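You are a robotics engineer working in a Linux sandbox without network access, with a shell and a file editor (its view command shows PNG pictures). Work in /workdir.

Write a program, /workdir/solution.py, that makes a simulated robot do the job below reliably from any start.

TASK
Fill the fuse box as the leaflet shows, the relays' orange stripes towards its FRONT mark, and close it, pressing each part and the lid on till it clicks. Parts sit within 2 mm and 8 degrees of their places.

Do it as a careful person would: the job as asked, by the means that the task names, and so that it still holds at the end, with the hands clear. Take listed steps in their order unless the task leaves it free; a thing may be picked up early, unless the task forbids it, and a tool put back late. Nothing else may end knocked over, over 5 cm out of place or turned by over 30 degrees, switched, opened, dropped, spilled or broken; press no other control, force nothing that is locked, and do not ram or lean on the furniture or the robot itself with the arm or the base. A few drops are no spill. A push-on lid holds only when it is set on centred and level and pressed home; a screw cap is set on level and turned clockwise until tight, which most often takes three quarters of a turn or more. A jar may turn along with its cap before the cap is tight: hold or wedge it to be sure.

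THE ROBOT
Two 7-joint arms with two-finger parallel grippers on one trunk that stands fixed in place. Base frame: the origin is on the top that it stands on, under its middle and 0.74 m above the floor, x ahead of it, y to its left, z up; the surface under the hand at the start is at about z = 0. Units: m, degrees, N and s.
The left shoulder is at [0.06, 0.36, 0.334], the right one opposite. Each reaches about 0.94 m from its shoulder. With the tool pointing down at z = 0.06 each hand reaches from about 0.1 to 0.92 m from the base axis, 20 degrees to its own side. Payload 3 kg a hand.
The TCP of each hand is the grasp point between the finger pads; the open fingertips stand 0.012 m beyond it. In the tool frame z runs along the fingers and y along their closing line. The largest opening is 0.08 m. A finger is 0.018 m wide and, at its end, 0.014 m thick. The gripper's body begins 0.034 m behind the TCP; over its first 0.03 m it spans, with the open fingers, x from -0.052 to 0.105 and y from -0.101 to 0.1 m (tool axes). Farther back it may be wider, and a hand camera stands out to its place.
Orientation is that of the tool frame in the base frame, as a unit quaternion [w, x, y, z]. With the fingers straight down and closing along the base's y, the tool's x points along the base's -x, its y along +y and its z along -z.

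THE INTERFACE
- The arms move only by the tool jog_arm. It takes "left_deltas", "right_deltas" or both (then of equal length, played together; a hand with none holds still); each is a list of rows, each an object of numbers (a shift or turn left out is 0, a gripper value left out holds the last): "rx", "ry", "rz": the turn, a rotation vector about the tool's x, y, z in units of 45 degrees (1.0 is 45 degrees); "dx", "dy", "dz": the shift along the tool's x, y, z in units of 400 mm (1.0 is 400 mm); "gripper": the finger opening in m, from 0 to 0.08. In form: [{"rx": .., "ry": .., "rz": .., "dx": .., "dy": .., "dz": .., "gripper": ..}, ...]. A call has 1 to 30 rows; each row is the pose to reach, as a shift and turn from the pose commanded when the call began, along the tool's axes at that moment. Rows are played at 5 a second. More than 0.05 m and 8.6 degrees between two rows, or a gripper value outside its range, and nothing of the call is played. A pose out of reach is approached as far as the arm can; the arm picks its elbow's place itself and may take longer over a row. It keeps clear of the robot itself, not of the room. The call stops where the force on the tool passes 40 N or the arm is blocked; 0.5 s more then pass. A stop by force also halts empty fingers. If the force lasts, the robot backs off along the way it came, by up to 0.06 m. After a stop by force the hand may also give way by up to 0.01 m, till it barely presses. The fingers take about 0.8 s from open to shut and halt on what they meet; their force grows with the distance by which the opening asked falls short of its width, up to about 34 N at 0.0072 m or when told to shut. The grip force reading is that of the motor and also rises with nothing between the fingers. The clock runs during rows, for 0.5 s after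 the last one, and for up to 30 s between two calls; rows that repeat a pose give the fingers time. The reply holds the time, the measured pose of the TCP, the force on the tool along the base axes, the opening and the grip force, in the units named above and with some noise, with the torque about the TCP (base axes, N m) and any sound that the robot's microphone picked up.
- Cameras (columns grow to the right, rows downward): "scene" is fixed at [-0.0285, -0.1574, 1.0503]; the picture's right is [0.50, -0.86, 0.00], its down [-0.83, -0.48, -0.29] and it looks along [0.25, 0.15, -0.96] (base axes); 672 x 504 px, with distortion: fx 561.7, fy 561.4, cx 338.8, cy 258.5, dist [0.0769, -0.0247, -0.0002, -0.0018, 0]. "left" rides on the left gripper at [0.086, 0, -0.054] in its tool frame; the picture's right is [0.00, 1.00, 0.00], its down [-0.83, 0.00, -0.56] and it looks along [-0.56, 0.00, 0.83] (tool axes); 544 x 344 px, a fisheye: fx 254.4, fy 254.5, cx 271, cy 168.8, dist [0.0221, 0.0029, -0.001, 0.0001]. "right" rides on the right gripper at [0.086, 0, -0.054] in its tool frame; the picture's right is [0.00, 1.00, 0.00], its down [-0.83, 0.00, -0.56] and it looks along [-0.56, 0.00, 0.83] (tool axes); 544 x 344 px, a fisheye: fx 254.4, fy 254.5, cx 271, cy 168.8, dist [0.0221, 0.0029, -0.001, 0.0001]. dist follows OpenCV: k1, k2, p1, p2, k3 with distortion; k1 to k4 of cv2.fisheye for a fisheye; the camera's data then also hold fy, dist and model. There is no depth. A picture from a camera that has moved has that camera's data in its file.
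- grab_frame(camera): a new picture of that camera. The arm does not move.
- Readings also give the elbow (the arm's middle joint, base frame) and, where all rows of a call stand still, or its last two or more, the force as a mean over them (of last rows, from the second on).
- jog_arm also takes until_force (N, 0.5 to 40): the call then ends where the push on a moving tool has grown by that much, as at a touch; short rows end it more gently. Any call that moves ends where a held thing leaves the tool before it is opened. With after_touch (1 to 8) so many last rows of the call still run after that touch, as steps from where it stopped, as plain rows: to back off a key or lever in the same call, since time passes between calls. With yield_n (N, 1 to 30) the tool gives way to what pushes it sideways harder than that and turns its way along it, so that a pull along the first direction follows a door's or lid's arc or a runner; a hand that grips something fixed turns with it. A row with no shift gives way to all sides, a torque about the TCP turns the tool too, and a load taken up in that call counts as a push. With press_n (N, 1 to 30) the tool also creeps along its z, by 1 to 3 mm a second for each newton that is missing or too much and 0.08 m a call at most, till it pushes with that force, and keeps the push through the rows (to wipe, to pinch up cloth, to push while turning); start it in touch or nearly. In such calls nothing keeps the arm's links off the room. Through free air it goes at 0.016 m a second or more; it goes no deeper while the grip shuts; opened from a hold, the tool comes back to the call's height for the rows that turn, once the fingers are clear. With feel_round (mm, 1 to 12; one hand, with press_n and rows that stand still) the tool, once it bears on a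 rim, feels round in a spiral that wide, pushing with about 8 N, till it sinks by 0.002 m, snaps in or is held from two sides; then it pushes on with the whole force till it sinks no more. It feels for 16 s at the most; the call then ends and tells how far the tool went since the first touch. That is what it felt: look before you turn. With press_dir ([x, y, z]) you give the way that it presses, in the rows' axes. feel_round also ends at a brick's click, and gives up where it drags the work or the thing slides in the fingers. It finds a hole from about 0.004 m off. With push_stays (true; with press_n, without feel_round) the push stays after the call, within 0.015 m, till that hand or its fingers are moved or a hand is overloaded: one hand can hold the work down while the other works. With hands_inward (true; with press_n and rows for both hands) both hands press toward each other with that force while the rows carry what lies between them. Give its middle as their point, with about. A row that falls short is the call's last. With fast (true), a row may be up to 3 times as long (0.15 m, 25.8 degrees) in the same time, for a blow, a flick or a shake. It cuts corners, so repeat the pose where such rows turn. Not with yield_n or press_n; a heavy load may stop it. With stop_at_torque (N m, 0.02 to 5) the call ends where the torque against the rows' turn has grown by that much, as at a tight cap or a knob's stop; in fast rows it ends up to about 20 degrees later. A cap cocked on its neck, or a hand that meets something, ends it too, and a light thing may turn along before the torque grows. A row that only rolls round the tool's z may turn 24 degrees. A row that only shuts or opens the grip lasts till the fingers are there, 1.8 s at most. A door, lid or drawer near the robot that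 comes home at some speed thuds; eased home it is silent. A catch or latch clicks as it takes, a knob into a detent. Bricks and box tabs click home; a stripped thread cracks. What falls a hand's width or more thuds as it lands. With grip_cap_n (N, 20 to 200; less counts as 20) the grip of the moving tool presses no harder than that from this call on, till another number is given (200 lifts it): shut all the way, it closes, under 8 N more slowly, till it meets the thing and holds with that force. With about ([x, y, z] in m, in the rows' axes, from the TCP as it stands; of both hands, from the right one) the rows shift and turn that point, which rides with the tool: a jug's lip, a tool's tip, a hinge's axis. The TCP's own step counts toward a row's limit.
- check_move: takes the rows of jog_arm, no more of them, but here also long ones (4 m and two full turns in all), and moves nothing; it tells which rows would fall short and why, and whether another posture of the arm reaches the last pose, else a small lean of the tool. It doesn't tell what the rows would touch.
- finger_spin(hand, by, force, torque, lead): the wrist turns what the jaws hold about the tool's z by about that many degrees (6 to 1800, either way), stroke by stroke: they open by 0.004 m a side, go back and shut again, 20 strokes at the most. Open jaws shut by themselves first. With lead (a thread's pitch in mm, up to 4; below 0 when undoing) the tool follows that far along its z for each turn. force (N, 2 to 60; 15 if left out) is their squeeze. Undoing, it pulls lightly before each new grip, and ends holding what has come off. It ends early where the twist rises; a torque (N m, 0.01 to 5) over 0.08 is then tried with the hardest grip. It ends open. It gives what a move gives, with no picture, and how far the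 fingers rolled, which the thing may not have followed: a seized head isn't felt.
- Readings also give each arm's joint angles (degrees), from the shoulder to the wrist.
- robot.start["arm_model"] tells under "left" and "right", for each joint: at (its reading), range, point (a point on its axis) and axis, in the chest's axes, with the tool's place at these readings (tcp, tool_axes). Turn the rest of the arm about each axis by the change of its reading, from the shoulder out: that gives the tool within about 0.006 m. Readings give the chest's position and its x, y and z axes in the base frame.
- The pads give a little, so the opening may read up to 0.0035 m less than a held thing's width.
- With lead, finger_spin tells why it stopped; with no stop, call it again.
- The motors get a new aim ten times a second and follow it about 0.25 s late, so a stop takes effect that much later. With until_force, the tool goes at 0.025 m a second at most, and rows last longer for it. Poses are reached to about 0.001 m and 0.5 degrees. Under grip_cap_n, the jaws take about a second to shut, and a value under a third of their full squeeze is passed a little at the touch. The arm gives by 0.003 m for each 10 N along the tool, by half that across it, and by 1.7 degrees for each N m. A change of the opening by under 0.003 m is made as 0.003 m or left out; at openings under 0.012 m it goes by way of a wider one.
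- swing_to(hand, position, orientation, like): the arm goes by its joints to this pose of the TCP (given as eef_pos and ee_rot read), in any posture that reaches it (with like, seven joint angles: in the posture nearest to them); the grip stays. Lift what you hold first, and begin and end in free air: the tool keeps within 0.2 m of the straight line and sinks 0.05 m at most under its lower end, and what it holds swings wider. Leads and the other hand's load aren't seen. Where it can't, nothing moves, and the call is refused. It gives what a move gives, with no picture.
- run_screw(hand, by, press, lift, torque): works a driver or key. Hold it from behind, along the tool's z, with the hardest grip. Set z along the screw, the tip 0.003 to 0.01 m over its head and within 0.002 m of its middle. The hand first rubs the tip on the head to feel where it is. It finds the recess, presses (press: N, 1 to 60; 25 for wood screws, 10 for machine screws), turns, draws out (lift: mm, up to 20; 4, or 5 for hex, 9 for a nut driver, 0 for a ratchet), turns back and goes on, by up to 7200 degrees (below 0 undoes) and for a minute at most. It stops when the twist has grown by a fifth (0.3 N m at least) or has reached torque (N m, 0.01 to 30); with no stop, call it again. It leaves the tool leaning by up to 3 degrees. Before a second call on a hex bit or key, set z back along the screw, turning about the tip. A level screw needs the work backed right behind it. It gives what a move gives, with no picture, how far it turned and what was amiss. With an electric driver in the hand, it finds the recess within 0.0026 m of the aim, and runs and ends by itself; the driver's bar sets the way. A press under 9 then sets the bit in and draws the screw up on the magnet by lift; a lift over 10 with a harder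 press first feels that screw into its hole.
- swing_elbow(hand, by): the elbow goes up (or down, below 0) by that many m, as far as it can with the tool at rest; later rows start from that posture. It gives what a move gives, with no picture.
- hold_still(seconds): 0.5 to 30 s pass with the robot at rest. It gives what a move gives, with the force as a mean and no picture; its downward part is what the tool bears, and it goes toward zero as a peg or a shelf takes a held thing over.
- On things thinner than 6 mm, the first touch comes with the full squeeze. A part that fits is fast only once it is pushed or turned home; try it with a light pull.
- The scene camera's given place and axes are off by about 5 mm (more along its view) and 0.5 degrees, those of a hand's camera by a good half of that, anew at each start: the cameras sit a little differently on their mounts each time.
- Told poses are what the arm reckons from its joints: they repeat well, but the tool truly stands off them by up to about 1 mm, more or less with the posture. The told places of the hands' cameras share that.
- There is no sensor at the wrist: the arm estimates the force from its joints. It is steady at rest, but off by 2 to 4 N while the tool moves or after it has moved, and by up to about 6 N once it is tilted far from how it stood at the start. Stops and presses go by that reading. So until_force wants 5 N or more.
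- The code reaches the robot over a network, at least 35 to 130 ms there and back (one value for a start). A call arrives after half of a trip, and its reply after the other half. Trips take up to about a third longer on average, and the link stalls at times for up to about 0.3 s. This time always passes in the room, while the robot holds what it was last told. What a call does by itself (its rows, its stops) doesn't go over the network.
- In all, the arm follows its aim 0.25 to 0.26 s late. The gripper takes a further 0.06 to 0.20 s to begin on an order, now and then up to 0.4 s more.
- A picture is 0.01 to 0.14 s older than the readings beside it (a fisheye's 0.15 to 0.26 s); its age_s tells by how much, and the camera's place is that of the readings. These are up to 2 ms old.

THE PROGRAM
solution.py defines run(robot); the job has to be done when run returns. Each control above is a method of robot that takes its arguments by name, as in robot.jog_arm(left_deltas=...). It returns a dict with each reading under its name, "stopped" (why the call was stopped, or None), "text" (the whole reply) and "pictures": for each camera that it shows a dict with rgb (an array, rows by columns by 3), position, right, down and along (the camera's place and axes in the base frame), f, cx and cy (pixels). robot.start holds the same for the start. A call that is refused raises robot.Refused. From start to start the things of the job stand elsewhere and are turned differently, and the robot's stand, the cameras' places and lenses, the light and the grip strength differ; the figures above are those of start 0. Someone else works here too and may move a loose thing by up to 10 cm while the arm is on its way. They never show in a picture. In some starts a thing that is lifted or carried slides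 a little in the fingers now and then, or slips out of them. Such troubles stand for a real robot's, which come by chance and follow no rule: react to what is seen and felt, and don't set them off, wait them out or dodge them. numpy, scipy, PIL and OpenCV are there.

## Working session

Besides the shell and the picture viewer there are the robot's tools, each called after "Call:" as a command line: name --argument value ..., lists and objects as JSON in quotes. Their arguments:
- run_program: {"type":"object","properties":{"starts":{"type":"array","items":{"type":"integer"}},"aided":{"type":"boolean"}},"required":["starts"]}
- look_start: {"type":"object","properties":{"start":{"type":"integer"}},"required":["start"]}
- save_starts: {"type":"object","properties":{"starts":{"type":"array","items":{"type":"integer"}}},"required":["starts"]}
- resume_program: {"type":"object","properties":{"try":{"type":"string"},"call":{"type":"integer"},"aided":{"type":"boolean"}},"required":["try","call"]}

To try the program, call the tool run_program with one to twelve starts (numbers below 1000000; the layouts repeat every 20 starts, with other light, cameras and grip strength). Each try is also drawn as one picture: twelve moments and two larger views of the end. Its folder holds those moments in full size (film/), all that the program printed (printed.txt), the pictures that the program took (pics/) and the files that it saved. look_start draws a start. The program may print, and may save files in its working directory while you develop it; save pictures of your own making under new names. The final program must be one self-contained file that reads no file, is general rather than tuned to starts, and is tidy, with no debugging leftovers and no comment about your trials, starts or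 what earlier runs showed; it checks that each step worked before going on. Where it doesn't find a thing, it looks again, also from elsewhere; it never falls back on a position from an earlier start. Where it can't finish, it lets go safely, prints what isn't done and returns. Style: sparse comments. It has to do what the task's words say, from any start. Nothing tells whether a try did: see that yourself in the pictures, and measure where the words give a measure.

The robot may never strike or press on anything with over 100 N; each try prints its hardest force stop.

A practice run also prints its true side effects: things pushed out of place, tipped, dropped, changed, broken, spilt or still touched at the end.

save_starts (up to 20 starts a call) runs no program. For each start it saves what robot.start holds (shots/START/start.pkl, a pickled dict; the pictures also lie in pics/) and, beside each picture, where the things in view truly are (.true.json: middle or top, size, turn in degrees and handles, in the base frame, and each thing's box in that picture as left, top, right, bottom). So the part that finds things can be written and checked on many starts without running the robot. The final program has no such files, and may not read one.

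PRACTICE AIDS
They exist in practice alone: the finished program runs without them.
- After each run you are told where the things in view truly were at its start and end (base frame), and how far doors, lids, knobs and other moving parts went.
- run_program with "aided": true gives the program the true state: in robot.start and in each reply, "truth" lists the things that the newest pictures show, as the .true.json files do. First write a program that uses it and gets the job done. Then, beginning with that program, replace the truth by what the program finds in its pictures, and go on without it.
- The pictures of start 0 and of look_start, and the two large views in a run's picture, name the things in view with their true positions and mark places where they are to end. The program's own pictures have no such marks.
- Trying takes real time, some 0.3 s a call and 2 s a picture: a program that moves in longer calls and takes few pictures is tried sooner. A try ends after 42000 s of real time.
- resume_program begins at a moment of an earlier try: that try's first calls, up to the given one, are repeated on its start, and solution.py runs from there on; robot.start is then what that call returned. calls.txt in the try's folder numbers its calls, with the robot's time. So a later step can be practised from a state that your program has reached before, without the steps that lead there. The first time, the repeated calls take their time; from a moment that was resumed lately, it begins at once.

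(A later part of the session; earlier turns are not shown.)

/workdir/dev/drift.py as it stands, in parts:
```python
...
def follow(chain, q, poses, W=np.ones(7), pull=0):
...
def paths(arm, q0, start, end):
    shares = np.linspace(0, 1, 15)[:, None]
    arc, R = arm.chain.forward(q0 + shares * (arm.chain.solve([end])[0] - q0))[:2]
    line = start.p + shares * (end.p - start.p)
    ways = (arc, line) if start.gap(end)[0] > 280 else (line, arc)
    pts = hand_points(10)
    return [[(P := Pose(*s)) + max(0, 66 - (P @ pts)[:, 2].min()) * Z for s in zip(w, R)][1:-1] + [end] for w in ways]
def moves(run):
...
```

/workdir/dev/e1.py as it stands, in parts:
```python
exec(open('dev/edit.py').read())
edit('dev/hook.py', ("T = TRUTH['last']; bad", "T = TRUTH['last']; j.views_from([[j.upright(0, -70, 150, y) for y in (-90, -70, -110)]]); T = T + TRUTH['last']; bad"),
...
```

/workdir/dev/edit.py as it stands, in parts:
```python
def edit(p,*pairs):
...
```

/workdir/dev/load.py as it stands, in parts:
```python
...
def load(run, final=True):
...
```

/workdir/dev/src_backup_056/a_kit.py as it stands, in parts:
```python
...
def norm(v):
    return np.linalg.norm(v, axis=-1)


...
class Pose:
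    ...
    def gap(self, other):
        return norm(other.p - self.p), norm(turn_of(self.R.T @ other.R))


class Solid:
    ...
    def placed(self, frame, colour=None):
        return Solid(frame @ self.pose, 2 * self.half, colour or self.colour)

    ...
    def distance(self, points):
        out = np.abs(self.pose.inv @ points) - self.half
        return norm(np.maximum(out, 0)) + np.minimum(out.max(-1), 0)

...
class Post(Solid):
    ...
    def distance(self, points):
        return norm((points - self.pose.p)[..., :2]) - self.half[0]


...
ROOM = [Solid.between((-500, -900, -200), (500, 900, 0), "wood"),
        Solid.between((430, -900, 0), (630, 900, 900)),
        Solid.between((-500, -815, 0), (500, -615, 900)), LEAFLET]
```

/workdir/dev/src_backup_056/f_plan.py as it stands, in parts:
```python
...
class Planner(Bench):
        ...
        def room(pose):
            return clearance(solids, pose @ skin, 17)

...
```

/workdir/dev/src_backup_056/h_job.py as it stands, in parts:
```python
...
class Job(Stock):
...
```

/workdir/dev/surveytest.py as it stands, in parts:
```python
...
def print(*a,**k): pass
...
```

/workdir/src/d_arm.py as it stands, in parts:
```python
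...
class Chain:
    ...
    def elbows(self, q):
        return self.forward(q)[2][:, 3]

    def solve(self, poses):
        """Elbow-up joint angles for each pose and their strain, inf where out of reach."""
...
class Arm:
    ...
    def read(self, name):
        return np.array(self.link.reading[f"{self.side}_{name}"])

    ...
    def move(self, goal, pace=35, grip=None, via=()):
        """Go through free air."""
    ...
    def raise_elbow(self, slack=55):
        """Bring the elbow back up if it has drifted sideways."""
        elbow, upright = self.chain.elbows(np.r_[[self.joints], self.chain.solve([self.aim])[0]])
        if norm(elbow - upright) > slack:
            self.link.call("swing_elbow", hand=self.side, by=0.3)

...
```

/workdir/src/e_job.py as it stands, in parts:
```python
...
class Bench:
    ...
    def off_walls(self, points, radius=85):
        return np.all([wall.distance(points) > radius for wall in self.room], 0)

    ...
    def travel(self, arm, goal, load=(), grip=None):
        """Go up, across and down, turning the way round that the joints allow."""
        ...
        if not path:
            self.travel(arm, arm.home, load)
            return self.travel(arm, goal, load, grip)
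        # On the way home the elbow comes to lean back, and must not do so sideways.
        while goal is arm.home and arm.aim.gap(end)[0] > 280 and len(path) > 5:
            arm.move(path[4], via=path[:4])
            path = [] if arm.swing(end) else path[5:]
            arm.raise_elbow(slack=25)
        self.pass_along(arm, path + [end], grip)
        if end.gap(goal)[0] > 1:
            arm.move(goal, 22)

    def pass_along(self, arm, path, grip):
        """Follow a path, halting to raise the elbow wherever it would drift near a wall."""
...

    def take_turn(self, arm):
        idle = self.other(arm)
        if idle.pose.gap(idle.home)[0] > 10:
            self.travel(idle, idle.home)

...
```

```bash
cd /workdir && cat src/h_job.py
```

```text
# ---------------------------------------------------------------- handling the parts

# Where a part is offered to its socket, along and across the pads.
OFFERS = ((0, 0), (1.6, 0), (-1.6, 0), (0, 1.2), (0, -1.2), (3.2, 0), (-3.2, 0))
# Tries at pressing a part home: the radius and force of a wiggle that frees it, then the push.
PRESSES = ((0, 0, 28), (2, 7, 28), (3.5, 7, 28), (2, 20, 28), (5, 7, 35), (3.5, 14, 37))


def squared(kind, held, width):
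    """A part's pose in the tool's frame once the pads have centred and aligned it."""
    across = held.R[:, np.abs(held.R[1]).argmax()]
    R = Rotation.align_vectors([Y * np.sign(across[1])], [across])[0].as_matrix() @ held.R
    middle = -Z * (kind.height if width == kind.height else kind.size[2]) / 2
    return Pose((held @ middle) * (1, 0, 1) - R @ middle, R)


class Job(Stock):
    def __init__(self, robot):
        super().__init__(robot)
        self.load = None

    def hold(self, arm, part, pose, width):
        self.load, part.pose = (arm, part, squared(part.kind, arm.pose.inv @ pose, width)), None
        print("held", self.load[2].p, turn_of(self.load[2].R @ DOWN))  #dbg

    def sight_in(self, arm, part, tool, opening):
        """Come to stand over a grasp, looking at the part from the side and from above."""
        over = standing_off(tool)
        aside = [over @ Pose(shift * X) for shift in (-55, -35, 25)]
        self.travel(arm, next(compress(aside, self.strain(arm, aside, opening) < 3), over), grip=opening)
        sights = self.sights([arm.look()], part)
        if part.quality(self.where(part), sights) < -0.5:
            raise Setback(f"the {part.name} is not where it was seen")
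        arm.move(over)
        arm.move(tool @ Pose(-Z * 32), 10)
        return sights + self.sights([arm.look()], part)

    def approach(self, part, plan):
        """Measure the part from over it; gives its pose and the tool's."""
        arm, pose, opening = plan.arm, self.where(part), plan.grasp.opening(plan.gap) * bool(plan.gap)
        self.take_turn(arm)
        sights = self.sight_in(arm, part, pose @ plan.grasp.tool, opening)
        print("first %.2f" % part.quality(pose, sights[:1]))  #dbg
        fine = self.measure(part, pose, sights, flat=np.abs(pose.R[2]).max() > 1 - 1e-7)
        pose = turned_to(part.kind, fine, turn(Z, turn_of(fine.R @ pose.R.T)[2]) @ pose.R)
        tool, pose = pose @ plan.grasp.tool, part.right_end_up(pose, sights)
        if stands(pose):
            pose = part.right_way_round(pose, sights)
        part.pose = self.kit.inv @ pose
        return pose, tool

    def close_on(self, arm, part, tool, width):
        for shift in (0, 1.6, -1.6):
            arm.move(tool @ Pose((shift, 0, -16)), 8)
            arm.aim, goal = arm.pose, tool @ Pose(shift * X)
            if not arm.touch(goal, 6) or arm.pose.gap(goal)[0] < (4.5 if part is self.lid else 2):
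                return self.squeeze(arm, part, width)
        arm.move(tool @ Pose(-Z * 30))
        raise Setback(f"the fingers met something beside the {part.name}")

    def squeeze(self, arm, part, width):
        arm.grip(0)
        if not -3.6 < arm.opening - width < 1.2:
            arm.grip(width + 8)
            raise Setback(f"the fingers did not close on the {part.name}")

    def pick(self, part, plan):
        """Take the part up; tells whether it had to be worked loose."""
        pose, tool = self.approach(part, plan)
        if pose.R[:, 2] @ (tool @ plan.grasp.tool.inv).R[:, 2] < 0:
            raise Rethink(f"the {part.name} lies the other way round")
        self.close_on(plan.arm, part, tool, plan.grasp.width)
        self.hold(plan.arm, part, pose, plan.grasp.width)
        tool = plan.arm.aim
        stuck = plan.arm.touch(tool + 12 * Z, 8)
        if stuck:
            self.work_loose(tool, plan.grasp.width)
        return stuck

    def work_loose(self, tool, width):
        """Twist the held part to and fro under a pull too light to raise the board, taking it anew in between."""
        arm, part, held = self.load
        twists = [Pose(tool.p, turn(Z, angle) @ tool.R) for angle in (0,) * 4 + (7, 14, 7, 0, -7, -14, -7, 0) * 3]
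        for _ in range(8):
            arm.press(twists, -8)
            print("twist %.1f" % arm.over(tool), arm.force)  #dbg
            if arm.over(tool) > 12:
                arm.aim = Pose(arm.pose.p, tool.R)
                return
            arm.play([Pose(arm.pose.p, tool.R)] * 3, [None] + [width + 8] * 2)
            self.load, part.pose = None, self.kit.inv @ tool @ held
            arm.move(tool, 3)
            self.squeeze(arm, part, width)
            self.hold(arm, part, tool @ held, width)
        self.let_go(tool @ held)
        raise Setback(f"the {part.name} is stuck")

    def carry(self, pose):
        """Bring the held part to a pose."""
        arm, part, held = self.load
        self.travel(arm, pose @ held.inv, part.solids(held))
        if arm.opening < 2:
            raise Slipped(f"the {part.name} slipped out of the fingers")

    def let_go(self, pose, rises=(4, 11, 18, 18)):
        arm, part, _ = self.load
        eased, opening = Pose(arm.pose.p, arm.aim.R), max(arm.opening + 7, 13)
        arm.play([eased + rise * Z for rise in (0, 0, 0, *rises)], [None] * 2 + [opening] * (1 + len(rises)))
        self.load, part.pose = None, self.kit.inv @ pose

    def lower(self, pose):
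        arm, _, held = self.load
        self.carry(pose + 12 * Z)
        arm.touch(pose @ held.inv + -9 * Z)

    def set_down(self, pose):
        self.lower(pose)
        self.let_go(pose)

    def parking(self, attitude, tools):
        """A free place on the board for the held part where its hand easily takes these poses on it."""
        arm, part, _ = self.load
        if part is self.lid:
            rests = [self.kit @ LID_REST @ Pose(R=turn(Z, yaw)) for yaw in (0, 180)]
            return min(rests, key=lambda rest: (rest @ tools[0]).gap(arm.pose)[1])
        poses, costs = zip(*self.free_poses(part, attitude, self.obstacles()))
        poses = [self.kit @ pose for pose in poses]
        costs += sum(self.strain(arm, [pose @ tool + 10 * Z for pose in poses], 40) for tool in tools)
        if np.isinf(costs).all():
            raise Setback(f"no place to put the {part.name} down")
        return poses[np.argmin(costs + np.array([(pose @ tools[0]).gap(arm.pose)[1] / 600 for pose in poses]))]

    def regrip(self):
        """Stand the held part on the board and take it anew, upright and at a known depth."""
        arm, part, held = self.load
        grasp = self.fitting_grasp(part, arm, held.inv)[1]
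        pose = self.parking(Pose(), [held.inv, grasp.tool])
        self.lower(pose)
        print("regrip touch %.1f" % arm.over(pose @ held.inv))  #dbg
        pose += (arm.pose @ held.p - pose.p) * (1, 1, 0)
        self.let_go(pose, rises=[0])
        arm.move(pose @ grasp.tool, 3)
        self.squeeze(arm, part, grasp.width)
        self.hold(arm, part, pose, grasp.width)
        with suppress(Setback):
            sights = self.sights([arm.look()], part)
            pose = part.right_end_up(self.measure(part, pose, sights, flat=True), sights)
            self.hold(arm, part, part.right_way_round(pose, sights), grasp.width)
        arm.move(arm.aim + 18 * Z, 6)

    def drag(self, part, plan):
        arm, motion = plan.arm, self.kit @ plan.goal @ self.where(part).inv
        pose, tool = self.approach(part, plan)
        arm.move(tool + 16 * Z, 8)
        arm.touch(tool + -3 * Z)
        if arm.over(tool) < 2.5 and arm.rest_on(tool) < 2.5:
            arm.touch(motion @ arm.aim, 7)
        moved = (arm.pose + -arm.over(tool) * Z) @ tool.inv @ pose
        part.pose = self.kit.inv @ Pose(moved.p, turn(Z, turn_of(moved.R @ pose.R.T)[2]) @ pose.R)
        arm.move(arm.aim + 20 * Z)
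        self.check_box()
        self.search(part)

    def hand_over(self, plan):
        giver, part, held = self.load
        taker, opening = self.other(giver), plan.taking.opening(4)
        tool = plan.meeting @ plan.grasp.tool
        self.travel(giver, tool @ Pose(-100 * Z), part.solids(held))
        self.travel(taker, plan.meeting @ plan.taking.tool @ Pose(-RUN_UP * Z), grip=opening)
        giver.move(tool)
        pose, views = giver.pose @ held, []
        for offset in (GLANCE, -32 * Z):
            taker.move(pose @ plan.taking.tool @ Pose(offset))
            views.append(taker.look())
        hand = [solid.placed(giver.pose, "grey") for solid in fingers(giver.opening) + PALM]
        sights = self.sights(views, part, hand)
        with suppress(Setback):
            fine = self.measure(part, pose, sights, least=0)
            pose = fine if pose.gap(fine)[1] > 4 else turned_to(part.kind, fine, pose.R)
        if (seen := part.right_end_up(pose, sights)) is not pose:
            self.hold(giver, part, seen, plan.grasp.width)
            raise Setback(f"the {part.name} is held by the wrong end")
        self.close_on(taker, part, pose @ plan.taking.tool, plan.taking.width)
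        self.hold(taker, part, part.right_way_round(pose, sights), plan.taking.width)
        giver.grip(plan.grasp.opening(3))
        giver.move(giver.aim @ Pose(-15 * Z), 8)
        giver.move(giver.aim @ Pose(-110 * Z))
        self.take_turn(taker)

    def line_up(self):
        """Bring the held part over its socket and find the box anew from there; gives the part's goal."""
        arm, part, held = self.load
        strain, place = self.socket_option(part, arm, Grasp(held.inv + 2 * Z, arm.opening + 1))
        if strain > 4:
            raise Setback(f"the {part.name} does not go in the way it is held")
        for rise in (8, 55):
            self.carry(self.box @ place + (part.depth + rise) * Z)
            view = arm.look()
            hiding = self.obstacles() + part.solids(view.tool @ held)[:1 if part.kind is LID else None]
            box, count = self.lettering.fit(view, self.box, hiding)
            print("insert", part.name, arm.side, "labels", count, box.p - self.box.p, box.p - self.kit.p, turn_of(box.R @ self.kit.R.T))  #dbg
            if count >= 4:
                self.box = levelled(box)
                self.follow_slide(view)
                return self.box @ place
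        raise Setback("the box is not where it was")

    def follow_slide(self, view):
        """Allow for how far the held part is seen to have slid down between the pads."""
        arm, part, held = self.load
        pose, sights, drops = view.tool @ held, self.sights([view], part), np.arange(-2, 6, 0.25)[:, None] * Z
        rough = drops[part.rate(pose.p - drops, np.tile(pose.R, (len(drops), 1, 1)), sights).argmax()]
        slide = (pose.p - part.snap(pose + -rough, sights, (0.02, 0.02, 1, 0.02, 0.02, 0.02)).p)[2]
        print("slide %.1f" % slide)  #dbg
        self.load = arm, part, held + -max(slide - 0.5, 0) * view.tool.R[2]

    def offer(self, goal):
        """Lower the held part with a light push, also a little aside; gives the tool's goal where it goes in."""
        arm, part, held = self.load
        home, heights = goal @ held.inv, []
        across = home.R[:, 1] * (1, 1, 0)
        for along_pads, across_pads in OFFERS:
            spot = home + along_pads * np.cross(Z, across) + across_pads * across
            arm.move(spot + (part.depth + 3 + 3 * bool(heights)) * Z)
            heights.append(arm.rest_on(spot))
            print("offer", (along_pads, across_pads), "%.1f" % heights[-1])  #dbg
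            if heights[-1] < max(part.kind.entry + 0.4, heights[0] - 1.8):
                return spot
        arm.move(home + (part.depth + 8) * Z)

    def insert(self):
        """Set the held part into its socket, let go of it, and press it home."""
        arm, part, _ = self.load
        home = self.offer(goal := self.line_up())
        if not home and part.kind is not LID:
            self.regrip()
            home = self.offer(goal := self.line_up())
        if not home:
            raise Setback(f"the {part.name} does not find its socket")
        stuck = max(arm.over(home) - 1, 2)
        arm.press([home] * 6, 30 if part is self.lid else 20)
        print("pressed %.1f" % arm.over(home), self.link.clicked)  #dbg
        if arm.over(home) > stuck:
            arm.wiggle(home, 14, 1.6)
            arm.press([home] * 4, 21)
        self.let_go(goal + max(arm.over(home), 0) * Z)
        self.press_home(arm, part, goal, arm.aim.R)

    def press_home(self, arm, part, goal, R, inspected=False):
        """Press on the part with the closed fingertips till it clicks; an inspected one may have clicked unheard."""
        top = fingertips_on(goal.p, R)
        log = []  #dbg
        arm.grip(0)
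        arm.move(top + arm.over(top) * Z)
        if arm.rest_on(top) < part.kind.entry + 0.3 or self.link.clicked:
            log.append("f%.1f" % arm.over(top))  #dbg
            for radius, light, force in PRESSES:
                if radius:
                    arm.wiggle(top, light, radius)
                arm.push(top, force)
                log.append("t%.1f%s" % (arm.over(top), "*" * self.link.clicked))  #dbg
                if self.link.clicked and arm.over(top) < 0.8:
                    break
        part.pose = self.kit.inv @ goal + arm.over(top) * Z
        part.home, self.link.clicked = self.link.clicked or (inspected and abs(arm.over(top)) < 0.6), False
        print("RESULT", part.name, arm.side, *log, "e%.1f" % arm.over(top), "HOME" if part.home else "FAILED")  #dbg
        arm.move(top + (arm.over(top) + 14) * Z)
        if not part.home:
            raise Setback(f"the {part.name} did not click home")

    def press_again(self, part):
        """Where the part already stands in its socket, press it home; tells whether it did stand there."""
        for goal in [self.box @ place for place in part.places]:
            off = self.where(part).p - goal.p
            if norm(off[:2]) < 2 and off[2] < part.kind.entry - 0.5 and goal.gap(self.where(part))[1] < 7:
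                tops = [fingertips_on(goal.p + 18 * Z, goal.R @ grasp.tool.R)
                        for lean in LEANS for grasp in top_grasps(part.kind, part.kind.bite, lean)]
                strain = np.array([self.strain(arm, tops, 0) for arm in self.arms]) + np.linspace(0, 1, len(tops))
                arm, top = self.arms[strain.min(1).argmin()], tops[strain.min(0).argmin()]
                self.take_turn(arm)
                self.travel(arm, top, grip=0)
                self.press_home(arm, part, goal, top.R, inspected=True)
        return part.home

    def plan_moving(self, part, now, later):
        """A way to bring the part to where it is easier to take, or None."""
        aside = self.plan_aside(part, now, later)
        if aside and aside.cost < AWKWARD:
            return aside
        return self.plan_drag(part, now) or aside or self.plan_drag(part, now, (45, -45, 20, -20))

    def advance(self, part, plan):
        print("PLAN", part.name, plan.action, plan.arm.side, "%.1f" % plan.cost)  #dbg
        if plan.action == "drag":
            return self.drag(part, plan)
        part.failed.append(plan.grasp)
        loosened = self.pick(part, plan)
        part.failed.pop()
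        if plan.action == "aside":
            return self.set_down(self.kit @ plan.goal)
        if plan.action == "pass":
            self.hand_over(plan)
        if plan.action == "pass" or loosened:
            self.regrip()
        self.insert()

    def come_clear(self):
        """Draw back after a setback and put down what is held."""
        for arm in self.arms:
            arm.aim = arm.pose
            if arm.pose.gap(arm.home)[0] > 10:
                with suppress(Setback):
                    arm.move(arm.aim @ Pose(-30 * Z), 8)
        if self.load:
            arm, _, held = self.load
            self.take_turn(arm)
            self.set_down(self.parking(Pose(R=DOWN) @ held, [held.inv]))

    def persist(self, part, step):
        """Repeat a step for a part until it reports success, recovering from setbacks."""
        trouble = None if part.pose else "unseen"
        for _ in range(15):
            try:
                if trouble:
                    self.come_clear()
                    self.check_box()
                    self.search(part)
                    trouble = None
                if step(part):
                    return
            except Rethink:
                part.failed.clear()
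            except Setback as setback:
                trouble = setback
                print(f"Setback: {setback}.")
                if self.load and (isinstance(setback, Slipped) or self.load[0].opening < 2):
                    (arm, _, held), self.load = self.load, None
                    part.pose = self.kit.inv @ laid_flat(part.kind, arm.pose @ held, self.floors(part))
        raise Setback(f"the {part.name} could not be fitted ({trouble})")

    def prepare(self):
        """Calibrate, starting over after a setback, and take stock."""
        for tries_left in (2, 1, 0):
            try:
                self.register()
                return self.survey()
            except Setback:
                if not tries_left:
                    raise
                self.come_clear()
                self.withdraw()

    def make_room(self, part):
        """Move a lying part that would be hard to take once the box fills up; tells whether that is settled."""
        filled, now = [FILLED_BOX.placed(self.box)], self.obstacles(but=part)
        later = self.obstacles(but=part, gone=self.parts[:self.parts.index(part)]) + filled
        if stands(part.pose) or self.plan_fitting(part, part.pose, later):
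            return True
        aside = self.plan_aside(part, later, later)
        plan = None if aside and aside.cost < AWKWARD else self.plan_moving(part, now, now + filled)
        if plan:
            self.advance(part, plan)
        return not plan

    def fit(self, part):
        if not part.home and not self.press_again(part):
            solids = self.obstacles(but=part)
            plan = self.plan_fitting(part, part.pose, solids) or self.plan_moving(part, solids, solids)
            if not plan:
                raise Setback(f"no way to take the {part.name}")
            self.advance(part, plan)
        return part.home

    def withdraw(self):
        """Leave what is still held on the nearest support below, and take both hands clear."""
        if self.load:
            arm, _, held = self.load
            arm.aim = arm.pose
            arm.touch(arm.aim + -arm.aim.p[2] * Z)
            self.let_go(arm.pose @ held)
        for arm in sorted(self.arms, key=lambda arm: arm.pose.p[2]):
            self.travel(arm, arm.home)


def run(robot):
    job = Job(robot)
    try:
        job.prepare()
        for step, part in product((job.make_room, job.fit), job.parts):
            job.persist(part, step)
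    except Setback as setback:
        print(f"Stopped: {setback}. Not fitted:", ", ".join(part.name for part in job.parts if not part.home))
        with suppress(Setback):
            job.come_clear()
    with suppress(Setback):
        job.withdraw()
```

```bash
cd /workdir && cat > solution.py <<'EOF'
def run(robot):
    print("\n".join(l for l in robot.start['text'].split("\n") if l.startswith(("right", "left_eef", "left_joint", "stop"))))
    robot.grab_frame(camera="scene")
EOF
ls shots | head -50; ls dev
```

```text
0
1
10
1009
11
12
13
14
15
16
17
18
19
2
20
21
23
3
39
4
5
6
7
8
9
ba.pkl
ba.py
ba2.pkl
ba2.py
base.py
boxplan.npy
brief.py
collect.py
colours.pkl
delta.py
drift.py
drift2.py
dropblade.py
dropplan.py
e1.py
edge.py
edit.py
elbows.py
ends.pkl
ends.py
ends2.py
ends_rows.pkl
exp1.py
exp2.py
exp3.py
exp4.py
exp5.py
exp6.py
exp7.py
exp_drop.py
exp_mem.py
exp_one.py
exp_twist.py
exp_wood.py
findtest.py
grabs.py
hook.py
kin.py
layouts.pkl
layouts_all.pkl
lg.sh
load.py
loose.py
m0.pkl
margins.py
picks.py
plantest.py
ptest.py
randplan.py
resume.py
show.py
solution_final_050.py
solution_final_052.py
solution_final_056.py
src_backup_044
src_backup_046
src_backup_049
src_backup_054
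src_backup_056
state.py
surveytest.py
t1.py
t2.py
t3.py
vis.py
x.py
x.sh
y.py
```

Call:
resume_program --try "056_start555" --call 601

```text
start 555: the program ran to its end; ended at 1062 s after 1 calls; force stops 1, the hardest at 47 N; side effects: fb blade7 is still touched; picture: runs/058_start555/film.png
truly, at the start (base frame, m): black cube relay middle [0.297, 0.225, 0.031], turned -90.0 degrees; grey cube relay middle [0.347, 0.231, 0.031], turned 8.0 degrees; black cube relay middle [0.227, 0.225, 0.031], turned -90.0 degrees; blue micro relay middle [0.367, 0.158, 0.031], turned -90.0 degrees; white micro relay middle [0.227, 0.158, 0.031], turned -90.0 degrees; blue micro relay middle [0.297, 0.158, 0.031], turned -90.0 degrees; green cartridge fuse middle [0.432, -0.192, 0.023], turned -90.0 degrees; pink cartridge fuse middle [0.382, -0.17, 0.023], turned -90.0 degrees; yellow cartridge fuse middle [0.432, -0.238, 0.023], turned -90.0 degrees; blue cartridge fuse middle [0.382, -0.26, 0.023], turned -90.0 degrees; red cartridge fuse middle [0.382, -0.215, 0.023], turned -90.0 degrees; red blade fuse middle [0.302, -0.198, 0.023], turned -90.0 degrees; blue blade fuse middle [0.227, -0.234, 0.023], turned -90.0 degrees; orange blade fuse middle [0.302, -0.27, 0.023], turned -90.0 degrees; yellow blade fuse middle [0.227, -0.162, 0.023], turned -90.0 degrees; red blade fuse middle [0.227, -0.27, 0.023], turned -90.0 degrees
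truly, at the end (base frame, m): black cube relay middle [0.297, 0.075, 0.045], turned -90.0 degrees; grey cube relay middle [0.297, 0.031, 0.045], turned -90.0 degrees; black cube relay middle [0.297, -0.013, 0.045], turned -90.0 degrees; blue micro relay middle [0.297, -0.105, 0.045], turned -90.0 degrees; white micro relay middle [0.297, -0.077, 0.045], turned -90.0 degrees; blue micro relay middle [0.297, -0.049, 0.045], turned -90.0 degrees; green cartridge fuse middle [0.256, 0.076, 0.052], turned -90.0 degrees; pink cartridge fuse middle [0.256, 0.032, 0.052], turned -90.0 degrees; yellow cartridge fuse middle [0.256, -0.011, 0.052], turned -90.0 degrees; blue cartridge fuse middle [0.256, -0.054, 0.052], turned -89.0 degrees; red cartridge fuse middle [0.256, -0.097, 0.052], turned -90.0 degrees; red blade fuse middle [0.218, 0.084, 0.049], turned -90.0 degrees; blue blade fuse middle [0.218, 0.057, 0.049], turned -90.0 degrees; orange blade fuse middle [0.218, 0.03, 0.049], turned -90.0 degrees; yellow blade fuse middle [0.218, 0.003, 0.049], turned -90.0 degrees; red blade fuse middle [0.218, -0.024, 0.049], turned -90.0 degrees
left_eef_pos: [0.5697, 0.3592, 0.429]
left_joint angles: [0.8, -9.4, -0.6, 114.9, -0.3, 74.5, 0.3]
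right_eef_pos: [0.4222, 0.1574, 0.0894]
right_ee_rot: [0.001, 0.341, 0.94, -0.001]
right_wrist_force: [0.0, 1.4, -0.5]
right_wrist_torque: [-0.24, -0.05, -0.07]
right_gripper_width: 0.0178
right_finger_force: 32.6
right_joint angles: [41.3, 34.9, 14.3, 108.3, -13.4, 38.6, 103.7]
right_elbow: [0.2322, -0.182, 0.548]
right joints allow a turn about the tool's z of: [50.0, -340.0]
stops so far: 1, the hardest at 47 N
```

Call:
save_starts --starts '[555]'

```text
shots/555: start.pkl, pics/000_scene.true.json, pics/000_right.true.json, pics/000_left.true.json
```

```bash
cd /workdir && cp dev/solution_final_056.py solution.py && sed -n 1,170p src/a_kit.py && python - <<'EOF'
import json
for e in json.load(open('shots/555/pics/000_scene.true.json'))['things'] if isinstance(json.load(open('shots/555/pics/000_scene.true.json')),dict) else json.load(open('shots/555/pics/000_scene.true.json')):
    if 'fuse box' in e['name'] or 'board' in e['name']: print(e)
EOF
```

```text
"""Fill the fuse box as its leaflet shows and close it. Lengths are in mm."""
import time
from contextlib import suppress
from dataclasses import dataclass, replace
from functools import cache, cached_property
from itertools import compress, islice, product

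import cv2
import numpy as np
from scipy.optimize import least_squares
from scipy.spatial.transform import Rotation


class Setback(Exception):
    """A step did not work and has to be tried again."""


class Refusal(Setback):
    """The robot has turned a call down."""


class Slipped(Setback):
    """What was held has left the fingers."""


class Rethink(Setback):
    """A closer look has made the plan void; nothing else is amiss."""


# ---------------------------------------------------------------- geometry

X, Y, Z = np.eye(3)


def turn(axis, degrees):
    return Rotation.from_rotvec(np.multiply(axis, degrees), degrees=True).as_matrix()


def turn_of(matrix):
    return Rotation.from_matrix(matrix).as_rotvec(degrees=True)


def norm(v):
    return np.linalg.norm(v, axis=-1)


def grid(*axes):
    return np.stack(np.meshgrid(*axes, indexing="ij"), -1).astype(float)


class Pose:
    def __init__(self, p=(0, 0, 0), R=np.eye(3)):
        self.p, self.R = np.array(p, float), R

    def __matmul__(self, other):
        if isinstance(other, Pose):
            return Pose(self @ other.p, self.R @ other.R)
        return np.asarray(other) @ self.R.T + self.p

    def __add__(self, shift):
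        return Pose(self.p + shift, self.R)

    @property
    def inv(self):
        return Pose(-self.p @ self.R, self.R.T)

    def nudged(self, v):
        """Shifted and turned by six numbers in its own axes."""
        return self @ Pose(v[:3], turn(v[3:6], 1))

    def towards(self, other, share):
        spin = turn(turn_of(self.R.T @ other.R), share)
        return Pose(self.p + share * (other.p - self.p), self.R @ spin)

    def gap(self, other):
        return norm(other.p - self.p), norm(turn_of(self.R.T @ other.R))


class Solid:
    """A cuboid. Without a colour it may look like anything."""

    def __init__(self, pose, size, colour=None):
        self.pose, self.half, self.colour = pose, np.array(size, float) / 2, colour

    @classmethod
    def between(cls, low, high, colour=None):
        return cls(Pose(np.add(low, high) / 2), np.abs(np.subtract(high, low)), colour)

    @classmethod
    def standing(cls, x, y, length, width, foot, top, colour=None):
        return cls(Pose((x, y, (foot + top) / 2)), (length, width, top - foot), colour)

    def placed(self, frame, colour=None):
        return Solid(frame @ self.pose, 2 * self.half, colour or self.colour)

    def corners(self):
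        return self.pose @ (grid(*[(-1, 1)] * 3).reshape(-1, 3) * self.half)

    def skin(self, spacing):
        counts = np.ceil(2 * self.half / spacing).astype(int) + 1
        unit = grid(*[np.linspace(-1, 1, n) for n in counts]).reshape(-1, 3)
        return self.pose @ (unit[np.abs(unit).max(1) == 1] * self.half)

    def dots(self, spacing):
        """Evenly scattered surface points, each with its normal and its share of the area."""
        rows = []
        for normal in np.r_[np.eye(3), -np.eye(3)]:
            area = 4 * self.half[normal == 0].prod()
            count = np.arange(max(1, round(area / spacing ** 2))) + 0.5
            unit = np.tile(normal, (len(count), 1))
            unit[:, normal == 0] = 2 * np.c_[count / len(count), count * 0.618034 % 1] - 1
            rows += [np.r_[self.pose @ (u * self.half), normal, area / len(count)] for u in unit]
        return np.array(rows)

    def distance(self, points):
        out = np.abs(self.pose.inv @ points) - self.half
        return norm(np.maximum(out, 0)) + np.minimum(out.max(-1), 0)

    def entry(self, origin, rays):
        """How far each ray runs before it enters; inf where it misses."""
        start, way = self.pose.inv @ origin, rays @ self.pose.R + 1e-12
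        a, b = (-self.half - start) / way, (self.half - start) / way
        near, far = np.minimum(a, b).max(-1), np.maximum(a, b).min(-1)
        return np.where((near < far) & (near > 0), near, np.inf)


class Post(Solid):
    """An upright cylinder, for keeping clear of."""

    def distance(self, points):
        return norm((points - self.pose.p)[..., :2]) - self.half[0]


def first_hit(solids, origin, rays):
    return np.min([s.entry(origin, rays) for s in solids] + [np.full(rays.shape[:-1], np.inf)], 0)


def clearance(solids, points, most=20):
    low, high = points.min(0) - most, points.max(0) + most
    near = [s for s in solids
            if np.all(np.abs(s.pose.p - (low + high) / 2)
                      < (high - low) / 2 + np.abs(s.pose.R) @ s.half)]
    return min([s.distance(points).min() for s in near] + [most])


# ---------------------------------------------------------------- the kit
# Kit frame: origin on the table under the box's middle, FRONT towards -x.

BOARD_TOP, BOX_TOP = 12, 50
BOX_SIZE = (121, 216)
LABEL_ROWS = (
    (18.8, (86.1, 42.2, -2.0, -37.6, -66.0, -93.9), (11, 9.5, 14.5, 9, 14, 11)),
    (-17.3, (86.5, 43.5, 0.6, -42.9, -86.0), (10, 10, 10, 10, 10)),
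    (-57.3, (94.5, 67.5, 40.9, 13.7, -13.5, -40.2, -67.9, -94.5), (10, 10, 7.5, 10, 10, 10, 11, 10)),
)
LABELS = np.array([(x, y, BOX_TOP) for x, ys, _ in LABEL_ROWS for y in ys])
LABEL_REACH = np.concatenate([row[2] for row in LABEL_ROWS])

BOARD = Solid.standing(71, 0, 297, 547, 0, BOARD_TOP, "board")
BOX = [Solid.standing(0, 0, 129, 223, BOARD_TOP, 43.5, "box"),
       Solid.standing(0, 0, *BOX_SIZE, 43.5, BOX_TOP, "box")]
CRADLE = ([Solid.standing(0, y, 60, 8, BOARD_TOP, 26, "white") for y in (-117, 117)]
          + [Solid.standing(x, y, 8, 30, BOARD_TOP, 26, "white") for x in (-70, 70) for y in (-83.5, 83.5)])
PRINT = [Solid.standing(x, y, 8, 2 * reach + 2, BOX_TOP, BOX_TOP + 0.1, "white")
         for (x, y, _), reach in zip(LABELS, LABEL_REACH)]
FILLED_BOX = Solid.standing(0, 0, *BOX_SIZE, BOARD_TOP, 64)
LEAFLET = Solid(Pose((240, 0, 0), turn(Y, 30.5)) @ Pose((10, 0, 155)), (20, 520, 320))
ROOM = [Solid.between((-500, -900, -200), (500, 900, 0), "wood"),
        Solid.between((430, -900, 0), (630, 900, 900)),
        Solid.between((-500, -815, 0), (500, -615, 900)), LEAFLET]
```

```bash
cd /workdir && cat > dev/drift3.py <<'EOF'
__name__ = 'x'
exec(open('/workdir/dev/drift.py').read())
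S = pickle.load(open('/workdir/shots/555/start.pkl', 'rb'))
class R: start = S; Refused = Exception
j = Job(R); arm = j.arms[0]
j.kit = j.box = Pose((256, -10.5, 0)); j.room = [s.placed(j.kit) for s in ROOM]
def gaps(j, el): return np.min([w.distance(el) for w in j.room[1:]], 0)
def Q(w, x, y, z): return Rotation.from_quat([x, y, z, w]).as_matrix()
P0 = Pose((422.2, 157.4, 89.4), Q(0.001, 0.341, 0.94, -0.001)); q0 = np.radians([41.3, 34.9, 14.3, 108.3, -13.4, 38.6, 103.7])
P1 = Pose((409.3, -97.1, 189.8), Q(0.067, -0.499, 0.64, 0.581))
print(np.degrees(arm.chain.solve([P0, P1])[0]).round(), P0.gap(P1), P1.R[:, 2], P1.p + 100 * P1.R[:, 2])
for path in paths(arm, q0, P0, P1):
    F, U = arm.chain.follow(q0, path), arm.chain.solve(path)[0]
    for p, f, u, e, eu in zip(path, F, U, arm.chain.elbows(F), arm.chain.elbows(U)):
        print(p.p.round(), np.degrees(f).round(), np.degrees(u).round(), e.round(), eu.round(), gaps(j, e[None]).round())
    print()
EOF
python dev/drift3.py
```

```text
[[  60.   34.   -5.  109.    5.   38.   92.]
 [  12.   13.    2.  137.   65.   82. -106.]] (np.float64(273.8919860090835), np.float64(128.96179388672047)) [-0.49  0.81 -0.32] [359.92 -16.1  158.17]
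[421. 139.  97.] [ 37.  34.  18. 109. -11.  44.  92.] [ 53.  32.   0. 109.   3.  43.  83.] [ 239. -196.  553.] [ 202. -168.  557.] [430.]
[420. 121. 104.] [ 32.  33.  22. 109.  -8.  48.  81.] [ 51.  31.   1. 109.   7.  48.  71.] [ 246. -210.  557.] [ 205. -177.  562.] [415.]
[419. 103. 111.] [ 26.  32.  25. 110.  -5.  52.  69.] [ 49.  30.   1. 110.  11.  53.  58.] [ 253. -225.  561.] [ 209. -187.  568.] [400.]
[419.  85. 118.] [ 21.  32.  29. 111.  -2.  55.  56.] [ 46.  28.   2. 110.  15.  57.  45.] [ 259. -242.  564.] [ 213. -198.  573.] [383.]
[418.  67. 125.] [ 15.  31.  33. 112.   2.  58.  44.] [ 43.  27.   2. 112.  20.  60.  32.] [ 265. -260.  568.] [ 216. -209.  578.] [365.]
[417.  48. 132.] [  8.  31.  36. 114.   6.  59.  30.] [ 40.  26.   2. 113.  24.  63.  18.] [ 270. -280.  571.] [ 219. -221.  583.] [346.]
[416.  30. 140.] [  2.  30.  40. 117.  11.  61.  17.] [ 37.  24.   2. 115.  29.  66.   4.] [ 273. -301.  575.] [ 221. -234.  589.] [325.]
[415.  12. 147.] [ -5.  30.  44. 119.  15.  61.   3.] [ 34.  23.   2. 118.  34.  68. -11.] [ 274. -323.  578.] [ 222. -248.  594.] [302.]
[414.  -6. 154.] [-13.  30.  48. 122.  20.  62. -12.] [ 30.  21.   2. 120.  40.  71. -26.] [ 273. -346.  581.] [ 222. -261.  600.] [279.]
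[413. -24. 161.] [-21.  30.  52. 126.  25.  62. -27.] [ 27.  19.   2. 123.  45.  73. -41.] [ 270. -371.  584.] [ 221. -275.  605.] [255.]
[412. -43. 168.] [-29.  30.  56. 129.  30.  61. -43.] [ 23.  18.   2. 127.  50.  75. -57.] [ 265. -396.  585.] [ 219. -289.  610.] [230.]
[411. -61. 175.] [-38.  31.  61. 133.  35.  61. -59.] [ 19.  16.   2. 130.  55.  77. -73.] [ 259. -423.  585.] [ 217. -302.  615.] [203.]
[410. -79. 183.] [-46.  32.  65. 136.  39.  60. -75.] [ 15.  15.   2. 134.  60.  80. -90.] [ 250. -451.  583.] [ 213. -315.  619.] [174.]
[409. -97. 190.] [-55.  35.  69. 140.  43.  59. -92.] [  12.   13.    2.  137.   65.   82. -106.] [ 239. -483.  578.] [ 210. -327.  622.] [142.]

[431. 123.  86.] [ 35.  34.  18. 110. -11.  42.  91.] [ 52.  33.   0. 110.   3.  41.  82.] [ 243. -200.  552.] [ 208. -172.  556.] [425.]
[435.  90.  85.] [ 29.  33.  21. 112.  -9.  45.  78.] [ 48.  31.   1. 112.   7.  45.  68.] [ 253. -219.  556.] [ 215. -185.  562.] [406.]
[436.  59.  85.] [ 23.  32.  24. 114.  -6.  48.  65.] [ 45.  30.   1. 114.  10.  49.  54.] [ 262. -239.  561.] [ 220. -197.  567.] [386.]
[434.  31.  86.] [ 16.  32.  28. 117.  -3.  51.  52.] [ 42.  28.   2. 116.  15.  52.  40.] [ 268. -260.  565.] [ 225. -211.  573.] [366.]
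[430.   7.  90.] [  9.  31.  31. 119.   1.  53.  38.] [ 38.  27.   2. 118.  19.  55.  26.] [ 273. -281.  568.] [ 228. -224.  579.] [345.]
[424. -15.  94.] [  3.  31.  35. 121.   5.  55.  25.] [ 35.  25.   2. 120.  24.  58.  11.] [ 276. -302.  572.] [ 230. -237.  584.] [323.]
[418. -33. 101.] [ -4.  30.  39. 124.   9.  56.  11.] [ 32.  24.   2. 123.  28.  61.  -3.] [ 278. -324.  575.] [ 231. -249.  589.] [301.]
[412. -48. 109.] [-12.  30.  43. 126.  13.  58.  -3.] [ 29.  22.   2. 125.  33.  64. -18.] [ 277. -347.  578.] [ 231. -262.  594.] [279.]
[407. -61. 119.] [-19.  30.  48. 129.  18.  59. -17.] [ 26.  21.   2. 127.  38.  67. -32.] [ 275. -369.  580.] [ 229. -274.  600.] [256.]
[403. -70. 130.] [-26.  30.  52. 131.  22.  59. -31.] [ 23.  19.   2. 129.  44.  70. -47.] [ 271. -392.  581.] [ 227. -286.  604.] [233.]
[401. -78. 143.] [-34.  31.  57. 133.  27.  59. -46.] [ 20.  18.   2. 131.  49.  73. -62.] [ 266. -417.  581.] [ 224. -297.  609.] [209.]
[401. -85. 157.] [-42.  33.  62. 136.  31.  59. -60.] [ 17.  16.   2. 133.  54.  76. -76.] [ 260. -443.  579.] [ 220. -307.  614.] [182.]
[404. -91. 173.] [-50.  35.  67. 138.  35.  58. -74.] [ 14.  15.   2. 135.  60.  79. -91.] [ 252. -472.  573.] [ 215. -317.  618.] [154.]
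[409. -97. 190.] [-58.  39.  72. 141.  38.  56. -89.] [  12.   13.    2.  137.   65.   82. -106.] [ 242. -503.  564.] [ 210. -327.  622.] [122.]
```

```bash
cd /workdir && python - <<'EOF'
exec(open('dev/edit.py').read())
s = open('src/e_job.py').read()
a = s.index("        self.pass_along(arm, path + [end], grip)\n")
b = s.index("    def take_turn(self, arm):")
s = s[:a] + '''        while (half := len(path) // 2) and self.strays(arm, path + [end]):
            arm.move(path[half], grip=grip, via=path[:half])
            path = path[half + 1:]
            arm.raise_elbow(slack=25)
        arm.move(end, grip=grip, via=path)
        if end.gap(goal)[0] > 1:
            arm.move(goal, 22)

    def strays(self, arm, path):
        """Whether the elbow would drift towards a wall on this path."""
        elbows, upright = map(arm.chain.elbows, (arm.chain.follow(arm.joints, path), arm.chain.solve(path)[0]))
        if np.any((norm(elbows - upright) > 40) & ~self.off_walls(elbows, 180)): print("ASTRAY", len(path), elbows[-1], upright[-1])  #dbg
        return np.any((norm(elbows - upright) > 40) & ~self.off_walls(elbows, 180))

''' + s[b:]
open('src/e_job.py', 'w').write(s)
EOF
cat > dev/drift2.py <<'EOF'
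__name__ = 'x'
exec(open('/workdir/dev/drift.py').read())
def gaps(j, el): return np.min([w.distance(el) for w in j.room[1:]], 0)
def sim(j, arm, q, full):
    worst, halts = 999, []
    path, end = full[:-1], full[-1]
    while True:
        Q, U = arm.chain.follow(q, path + [end]), arm.chain.solve(path + [end])[0]
        el, up = arm.chain.elbows(Q), arm.chain.elbows(U)
        half = len(path) // 2
        if not (half and np.any((norm(el - up) > 40) & (gaps(j, el) < 180))):
            return min(worst, gaps(j, el).min()), halts
        worst = min(worst, gaps(j, el)[:half + 1].min())
        sw = norm(el - up)[half] > 25
        halts.append((half, bool(sw), np.degrees(Q[half][:3]).round().tolist(), np.degrees(U[half][:3]).round().tolist()))
        q, path = (U if sw else Q)[half], path[half + 1:]
n = 0
for run in sys.argv[1:]:
    for j, arm, call, tag, P0, q0, P1, q1 in moves(run):
        path = paths(arm, q0, P0, P1)[0]; n += 1
        worst, halts = sim(j, arm, q0, path)
        if halts: print(run[-3:], arm.side, call, tag, 'before %.0f real %.0f after %.0f' % (gaps(j, arm.chain.elbows(arm.chain.follow(q0, path))).min(), gaps(j, arm.chain.elbows(q1[None]))[0], worst), halts)
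print(n)
EOF
ls runs/*/log.txt; time python dev/drift2.py 050_start481 050_start482 050_start496 050_start498
```

```text
runs/013_start100/log.txt
runs/013_start101/log.txt
runs/013_start102/log.txt
runs/013_start103/log.txt
runs/013_start104/log.txt
runs/013_start105/log.txt
runs/013_start106/log.txt
runs/013_start107/log.txt
runs/013_start108/log.txt
runs/013_start109/log.txt
runs/014_start102/log.txt
runs/014_start110/log.txt
runs/014_start111/log.txt
runs/014_start112/log.txt
runs/014_start113/log.txt
runs/014_start114/log.txt
runs/014_start115/log.txt
runs/014_start116/log.txt
runs/014_start117/log.txt
runs/014_start118/log.txt
runs/014_start119/log.txt
runs/017_start104/log.txt
runs/017_start105/log.txt
runs/018_start105/log.txt
runs/019_start105/log.txt
runs/020_start103/log.txt
runs/020_start104/log.txt
runs/020_start114/log.txt
runs/021_start114/log.txt
runs/022_start102/log.txt
runs/023_start202/log.txt
runs/023_start205/log.txt
runs/023_start209/log.txt
runs/024_start202/log.txt
runs/024_start205/log.txt
runs/024_start209/log.txt
runs/025_start302/log.txt
runs/025_start315/log.txt
runs/025_start317/log.txt
runs/026_start302/log.txt
runs/027_start308/log.txt
runs/027_start322/log.txt
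runs/027_start335/log.txt
runs/028_start308/log.txt
runs/029_start308/log.txt
runs/030_start303/log.txt
runs/030_start328/log.txt
runs/030_start342/log.txt
runs/031_start320/log.txt
runs/031_start348/log.txt
runs/031_start362/log.txt
runs/032_start329/log.txt
runs/032_start336/log.txt
runs/032_start338/log.txt
runs/033_start327/log.txt
runs/033_start358/log.txt
runs/033_start370/log.txt
runs/034_start321/log.txt
runs/034_start331/log.txt
runs/034_start332/log.txt
runs/034_start390/log.txt
runs/035_start390/log.txt
runs/036_start390/log.txt
runs/037_start332/log.txt
runs/038_start332/log.txt
runs/039_start339/log.txt
runs/039_start344/log.txt
runs/039_start346/log.txt
runs/039_start353/log.txt
runs/040_start339/log.txt
runs/041_start339/log.txt
runs/042_start359/log.txt
runs/042_start368/log.txt
runs/042_start380/log.txt
runs/042_start382/log.txt
runs/043_start367/log.txt
runs/043_start374/log.txt
runs/043_start385/log.txt
runs/043_start402/log.txt
runs/044_start374/log.txt
runs/045_start422/log.txt
runs/045_start430/log.txt
runs/045_start436/log.txt
runs/045_start438/log.txt
runs/046_start444/log.txt
runs/046_start445/log.txt
runs/047_start444/log.txt
runs/048_start444/log.txt
runs/049_start452/log.txt
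runs/049_start458/log.txt
runs/049_start459/log.txt
runs/049_start462/log.txt
runs/050_start481/log.txt
runs/050_start482/log.txt
runs/050_start496/log.txt
runs/050_start498/log.txt
runs/051_start498/log.txt
runs/055_start532/log.txt
496 right 915 hand_over before 121 real 90 after 232 [(6, True, [5.0, 31.0, 46.0], [45.0, 23.0, 3.0])]
496 right 919 hand_over before 178 real 528 after 178 [(6, True, [-97.0, -30.0, 125.0], [33.0, 19.0, 3.0])]
331
real	0m13.610s
user	0m13.721s
sys	0m0.068s
```

```bash
cd /workdir && grep -nE "^  (91[2-9]|92[0-2]) " runs/050_start496/log.txt | cut -c1-220; for r in 049_start452 049_start458 049_start459 049_start462 046_start444 046_start445 045_start422 045_start430 045_start436 045_start438 043_start367 043_start374 043_start385 043_start402 042_start359 042_start368 042_start380 042_start382 039_start339 039_start344 039_start346 039_start353 034_start321 034_start331 033_start327 033_start370 032_start329; do python dev/drift2.py $r 2>&1 | tail -8 | cut -c1-250; done
```

```text
1102:  912 1792s r jog9 p[473.8 267.5  39.9] r[ 0.  -0.2 44.6] F[-2  0  2] w4.2 J[ 44  61  18  70 -21  52  21]  
1104:  913 1794s r jog6 p[474.2 267.4  91.8] r[ 0.   0.2 44.6] F[ 0 -1 -1] w4.2 J[ 43  56  20  71 -19  56  21]  
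1105:  915 1798s r jog16 p[353.4 -73.2 199.8] r[ 44.3 -20.1  79.5] F[ 2 -1 -3] w4.2 J[-78  32 108 160  34  23 -84] stopped in row 16 (right hand): the arm was blocked (forearm on something outside); the commanded pose is
1107:  916 1799s r jog5 p[352.8 -73.3 200.4] r[ 44.3 -20.1  79.5] F[ 2 -1 -3] w4.2 J[-78  32 108 160  34  23 -84] stopped in row 2 (right hand): the arm was blocked (forearm on something outside); the commanded pose is n
1108:  917 1802s r swi0 p[352.8 -73.  200.5] r[ 44.4 -20.2  79.6] F[ 2 -1 -3] w4.2 J[ -95   17  128  157   58   35 -101]  
1109:  919 1808s r jog21 p[479.4 266.6  91.4] r[ 0.  -0.1 90.2] F[0 0 0] w4.2 J[-91 -70 124  68  57  69 -56]  
1110:  920 1810s r jog7 p[479.5 266.6  40. ] r[ 0.  -0.1 90.2] F[-2  1  2] w4.2 J[-92 -75 126  66  59  65 -56]  
1111:  921 1813s r jog15 p[479.3 267.3  27.8] r[ 0.  -0.1 90.2] F[-1  1  1] w4.2 J[-93 -76 127  65  59  65 -56] stopped in row 12 (right hand): the force on the tool changed by as much as was asked; the commanded pose no
1112:  922 1815s r jog7 p[479.2 266.3  45.2] r[ 0.  -0.1 90.2] F[-1  1 -1] w13.3 J[-92 -75 126  66  59  66 -56]  
96
61
82
97
100
136
205
57
103
117
161
148
137
241
113
69
68
382 right 545 hand_over before 171 real 212 after 171 [(6, True, [40.0, -16.0, -25.0], [13.0, -14.0, -1.0])]
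382 right 612 advance before 147 real 148 after 156 [(6, True, [47.0, -20.0, -33.0], [10.0, -16.0, -0.0])]
382 right 923 hand_over before 169 real 213 after 169 [(6, True, [47.0, -15.0, -31.0], [13.0, -13.0, -1.0])]
382 right 968 advance before 151 real 152 after 158 [(6, True, [44.0, -20.0, -30.0], [11.0, -17.0, -0.0])]
111
73
47
48
69
96
67
57
370 right 306 advance before 128 real 398 after 128 [(6, True, [53.0, 14.0, -24.0], [31.0, 13.0, -1.0])]
199
329 right 462 hand_over before 152 real 151 after 199 [(6, True, [30.0, -23.0, -32.0], [-3.0, -19.0, -2.0])]
50
```

```bash
cd /workdir && python - <<'EOF'
import pickle, glob
S = pickle.load(open('shots/555/start.pkl', 'rb'))
S = {k: v for k, v in S.items() if k not in ('pictures', 'truth', 'text')}
src = ''.join(open(f).read() for f in sorted(glob.glob('src/*.py')))
src += '''

S0 = %r
def run(robot):
    class R: start = S0
    j = Job(R); j.link.robot = robot; j.link.reading = robot.start
    for a in j.arms: a.aim = a.pose
    j.kit = j.box = Pose((275, -10.5, 0)); j.room = [s.placed(j.kit) for s in ROOM]
    arm = j.arms[0]
    call = j.link.call
    def logged(name, **kw):
        r = call(name, **kw)
        if 'right_elbow' in r: print(name, len(kw.get('right_deltas', ())), r['right_eef_pos'], r['right_joint angles'], r['right_elbow'], r['right_gripper_width'], r['stopped'])
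        return r
    j.link.call = logged
    P1 = Pose((409.3, -97.1, 189.8), Rotation.from_quat([-0.499, 0.64, 0.581, 0.067]).as_matrix())
    j.travel(arm, P1)
    arm.move(P1 @ Pose(100 * Z))
    arm.move(P1 @ Pose(-25 * Z))
    j.travel(arm, arm.home)
''' % (S,)
open('solution.py', 'w').write(src)
EOF
python -c "import ast;ast.parse(open('/workdir/solution.py').read())"; grep -c array solution.py; grep "^S0" solution.py | grep -c "array("
```

```text
26
0
```

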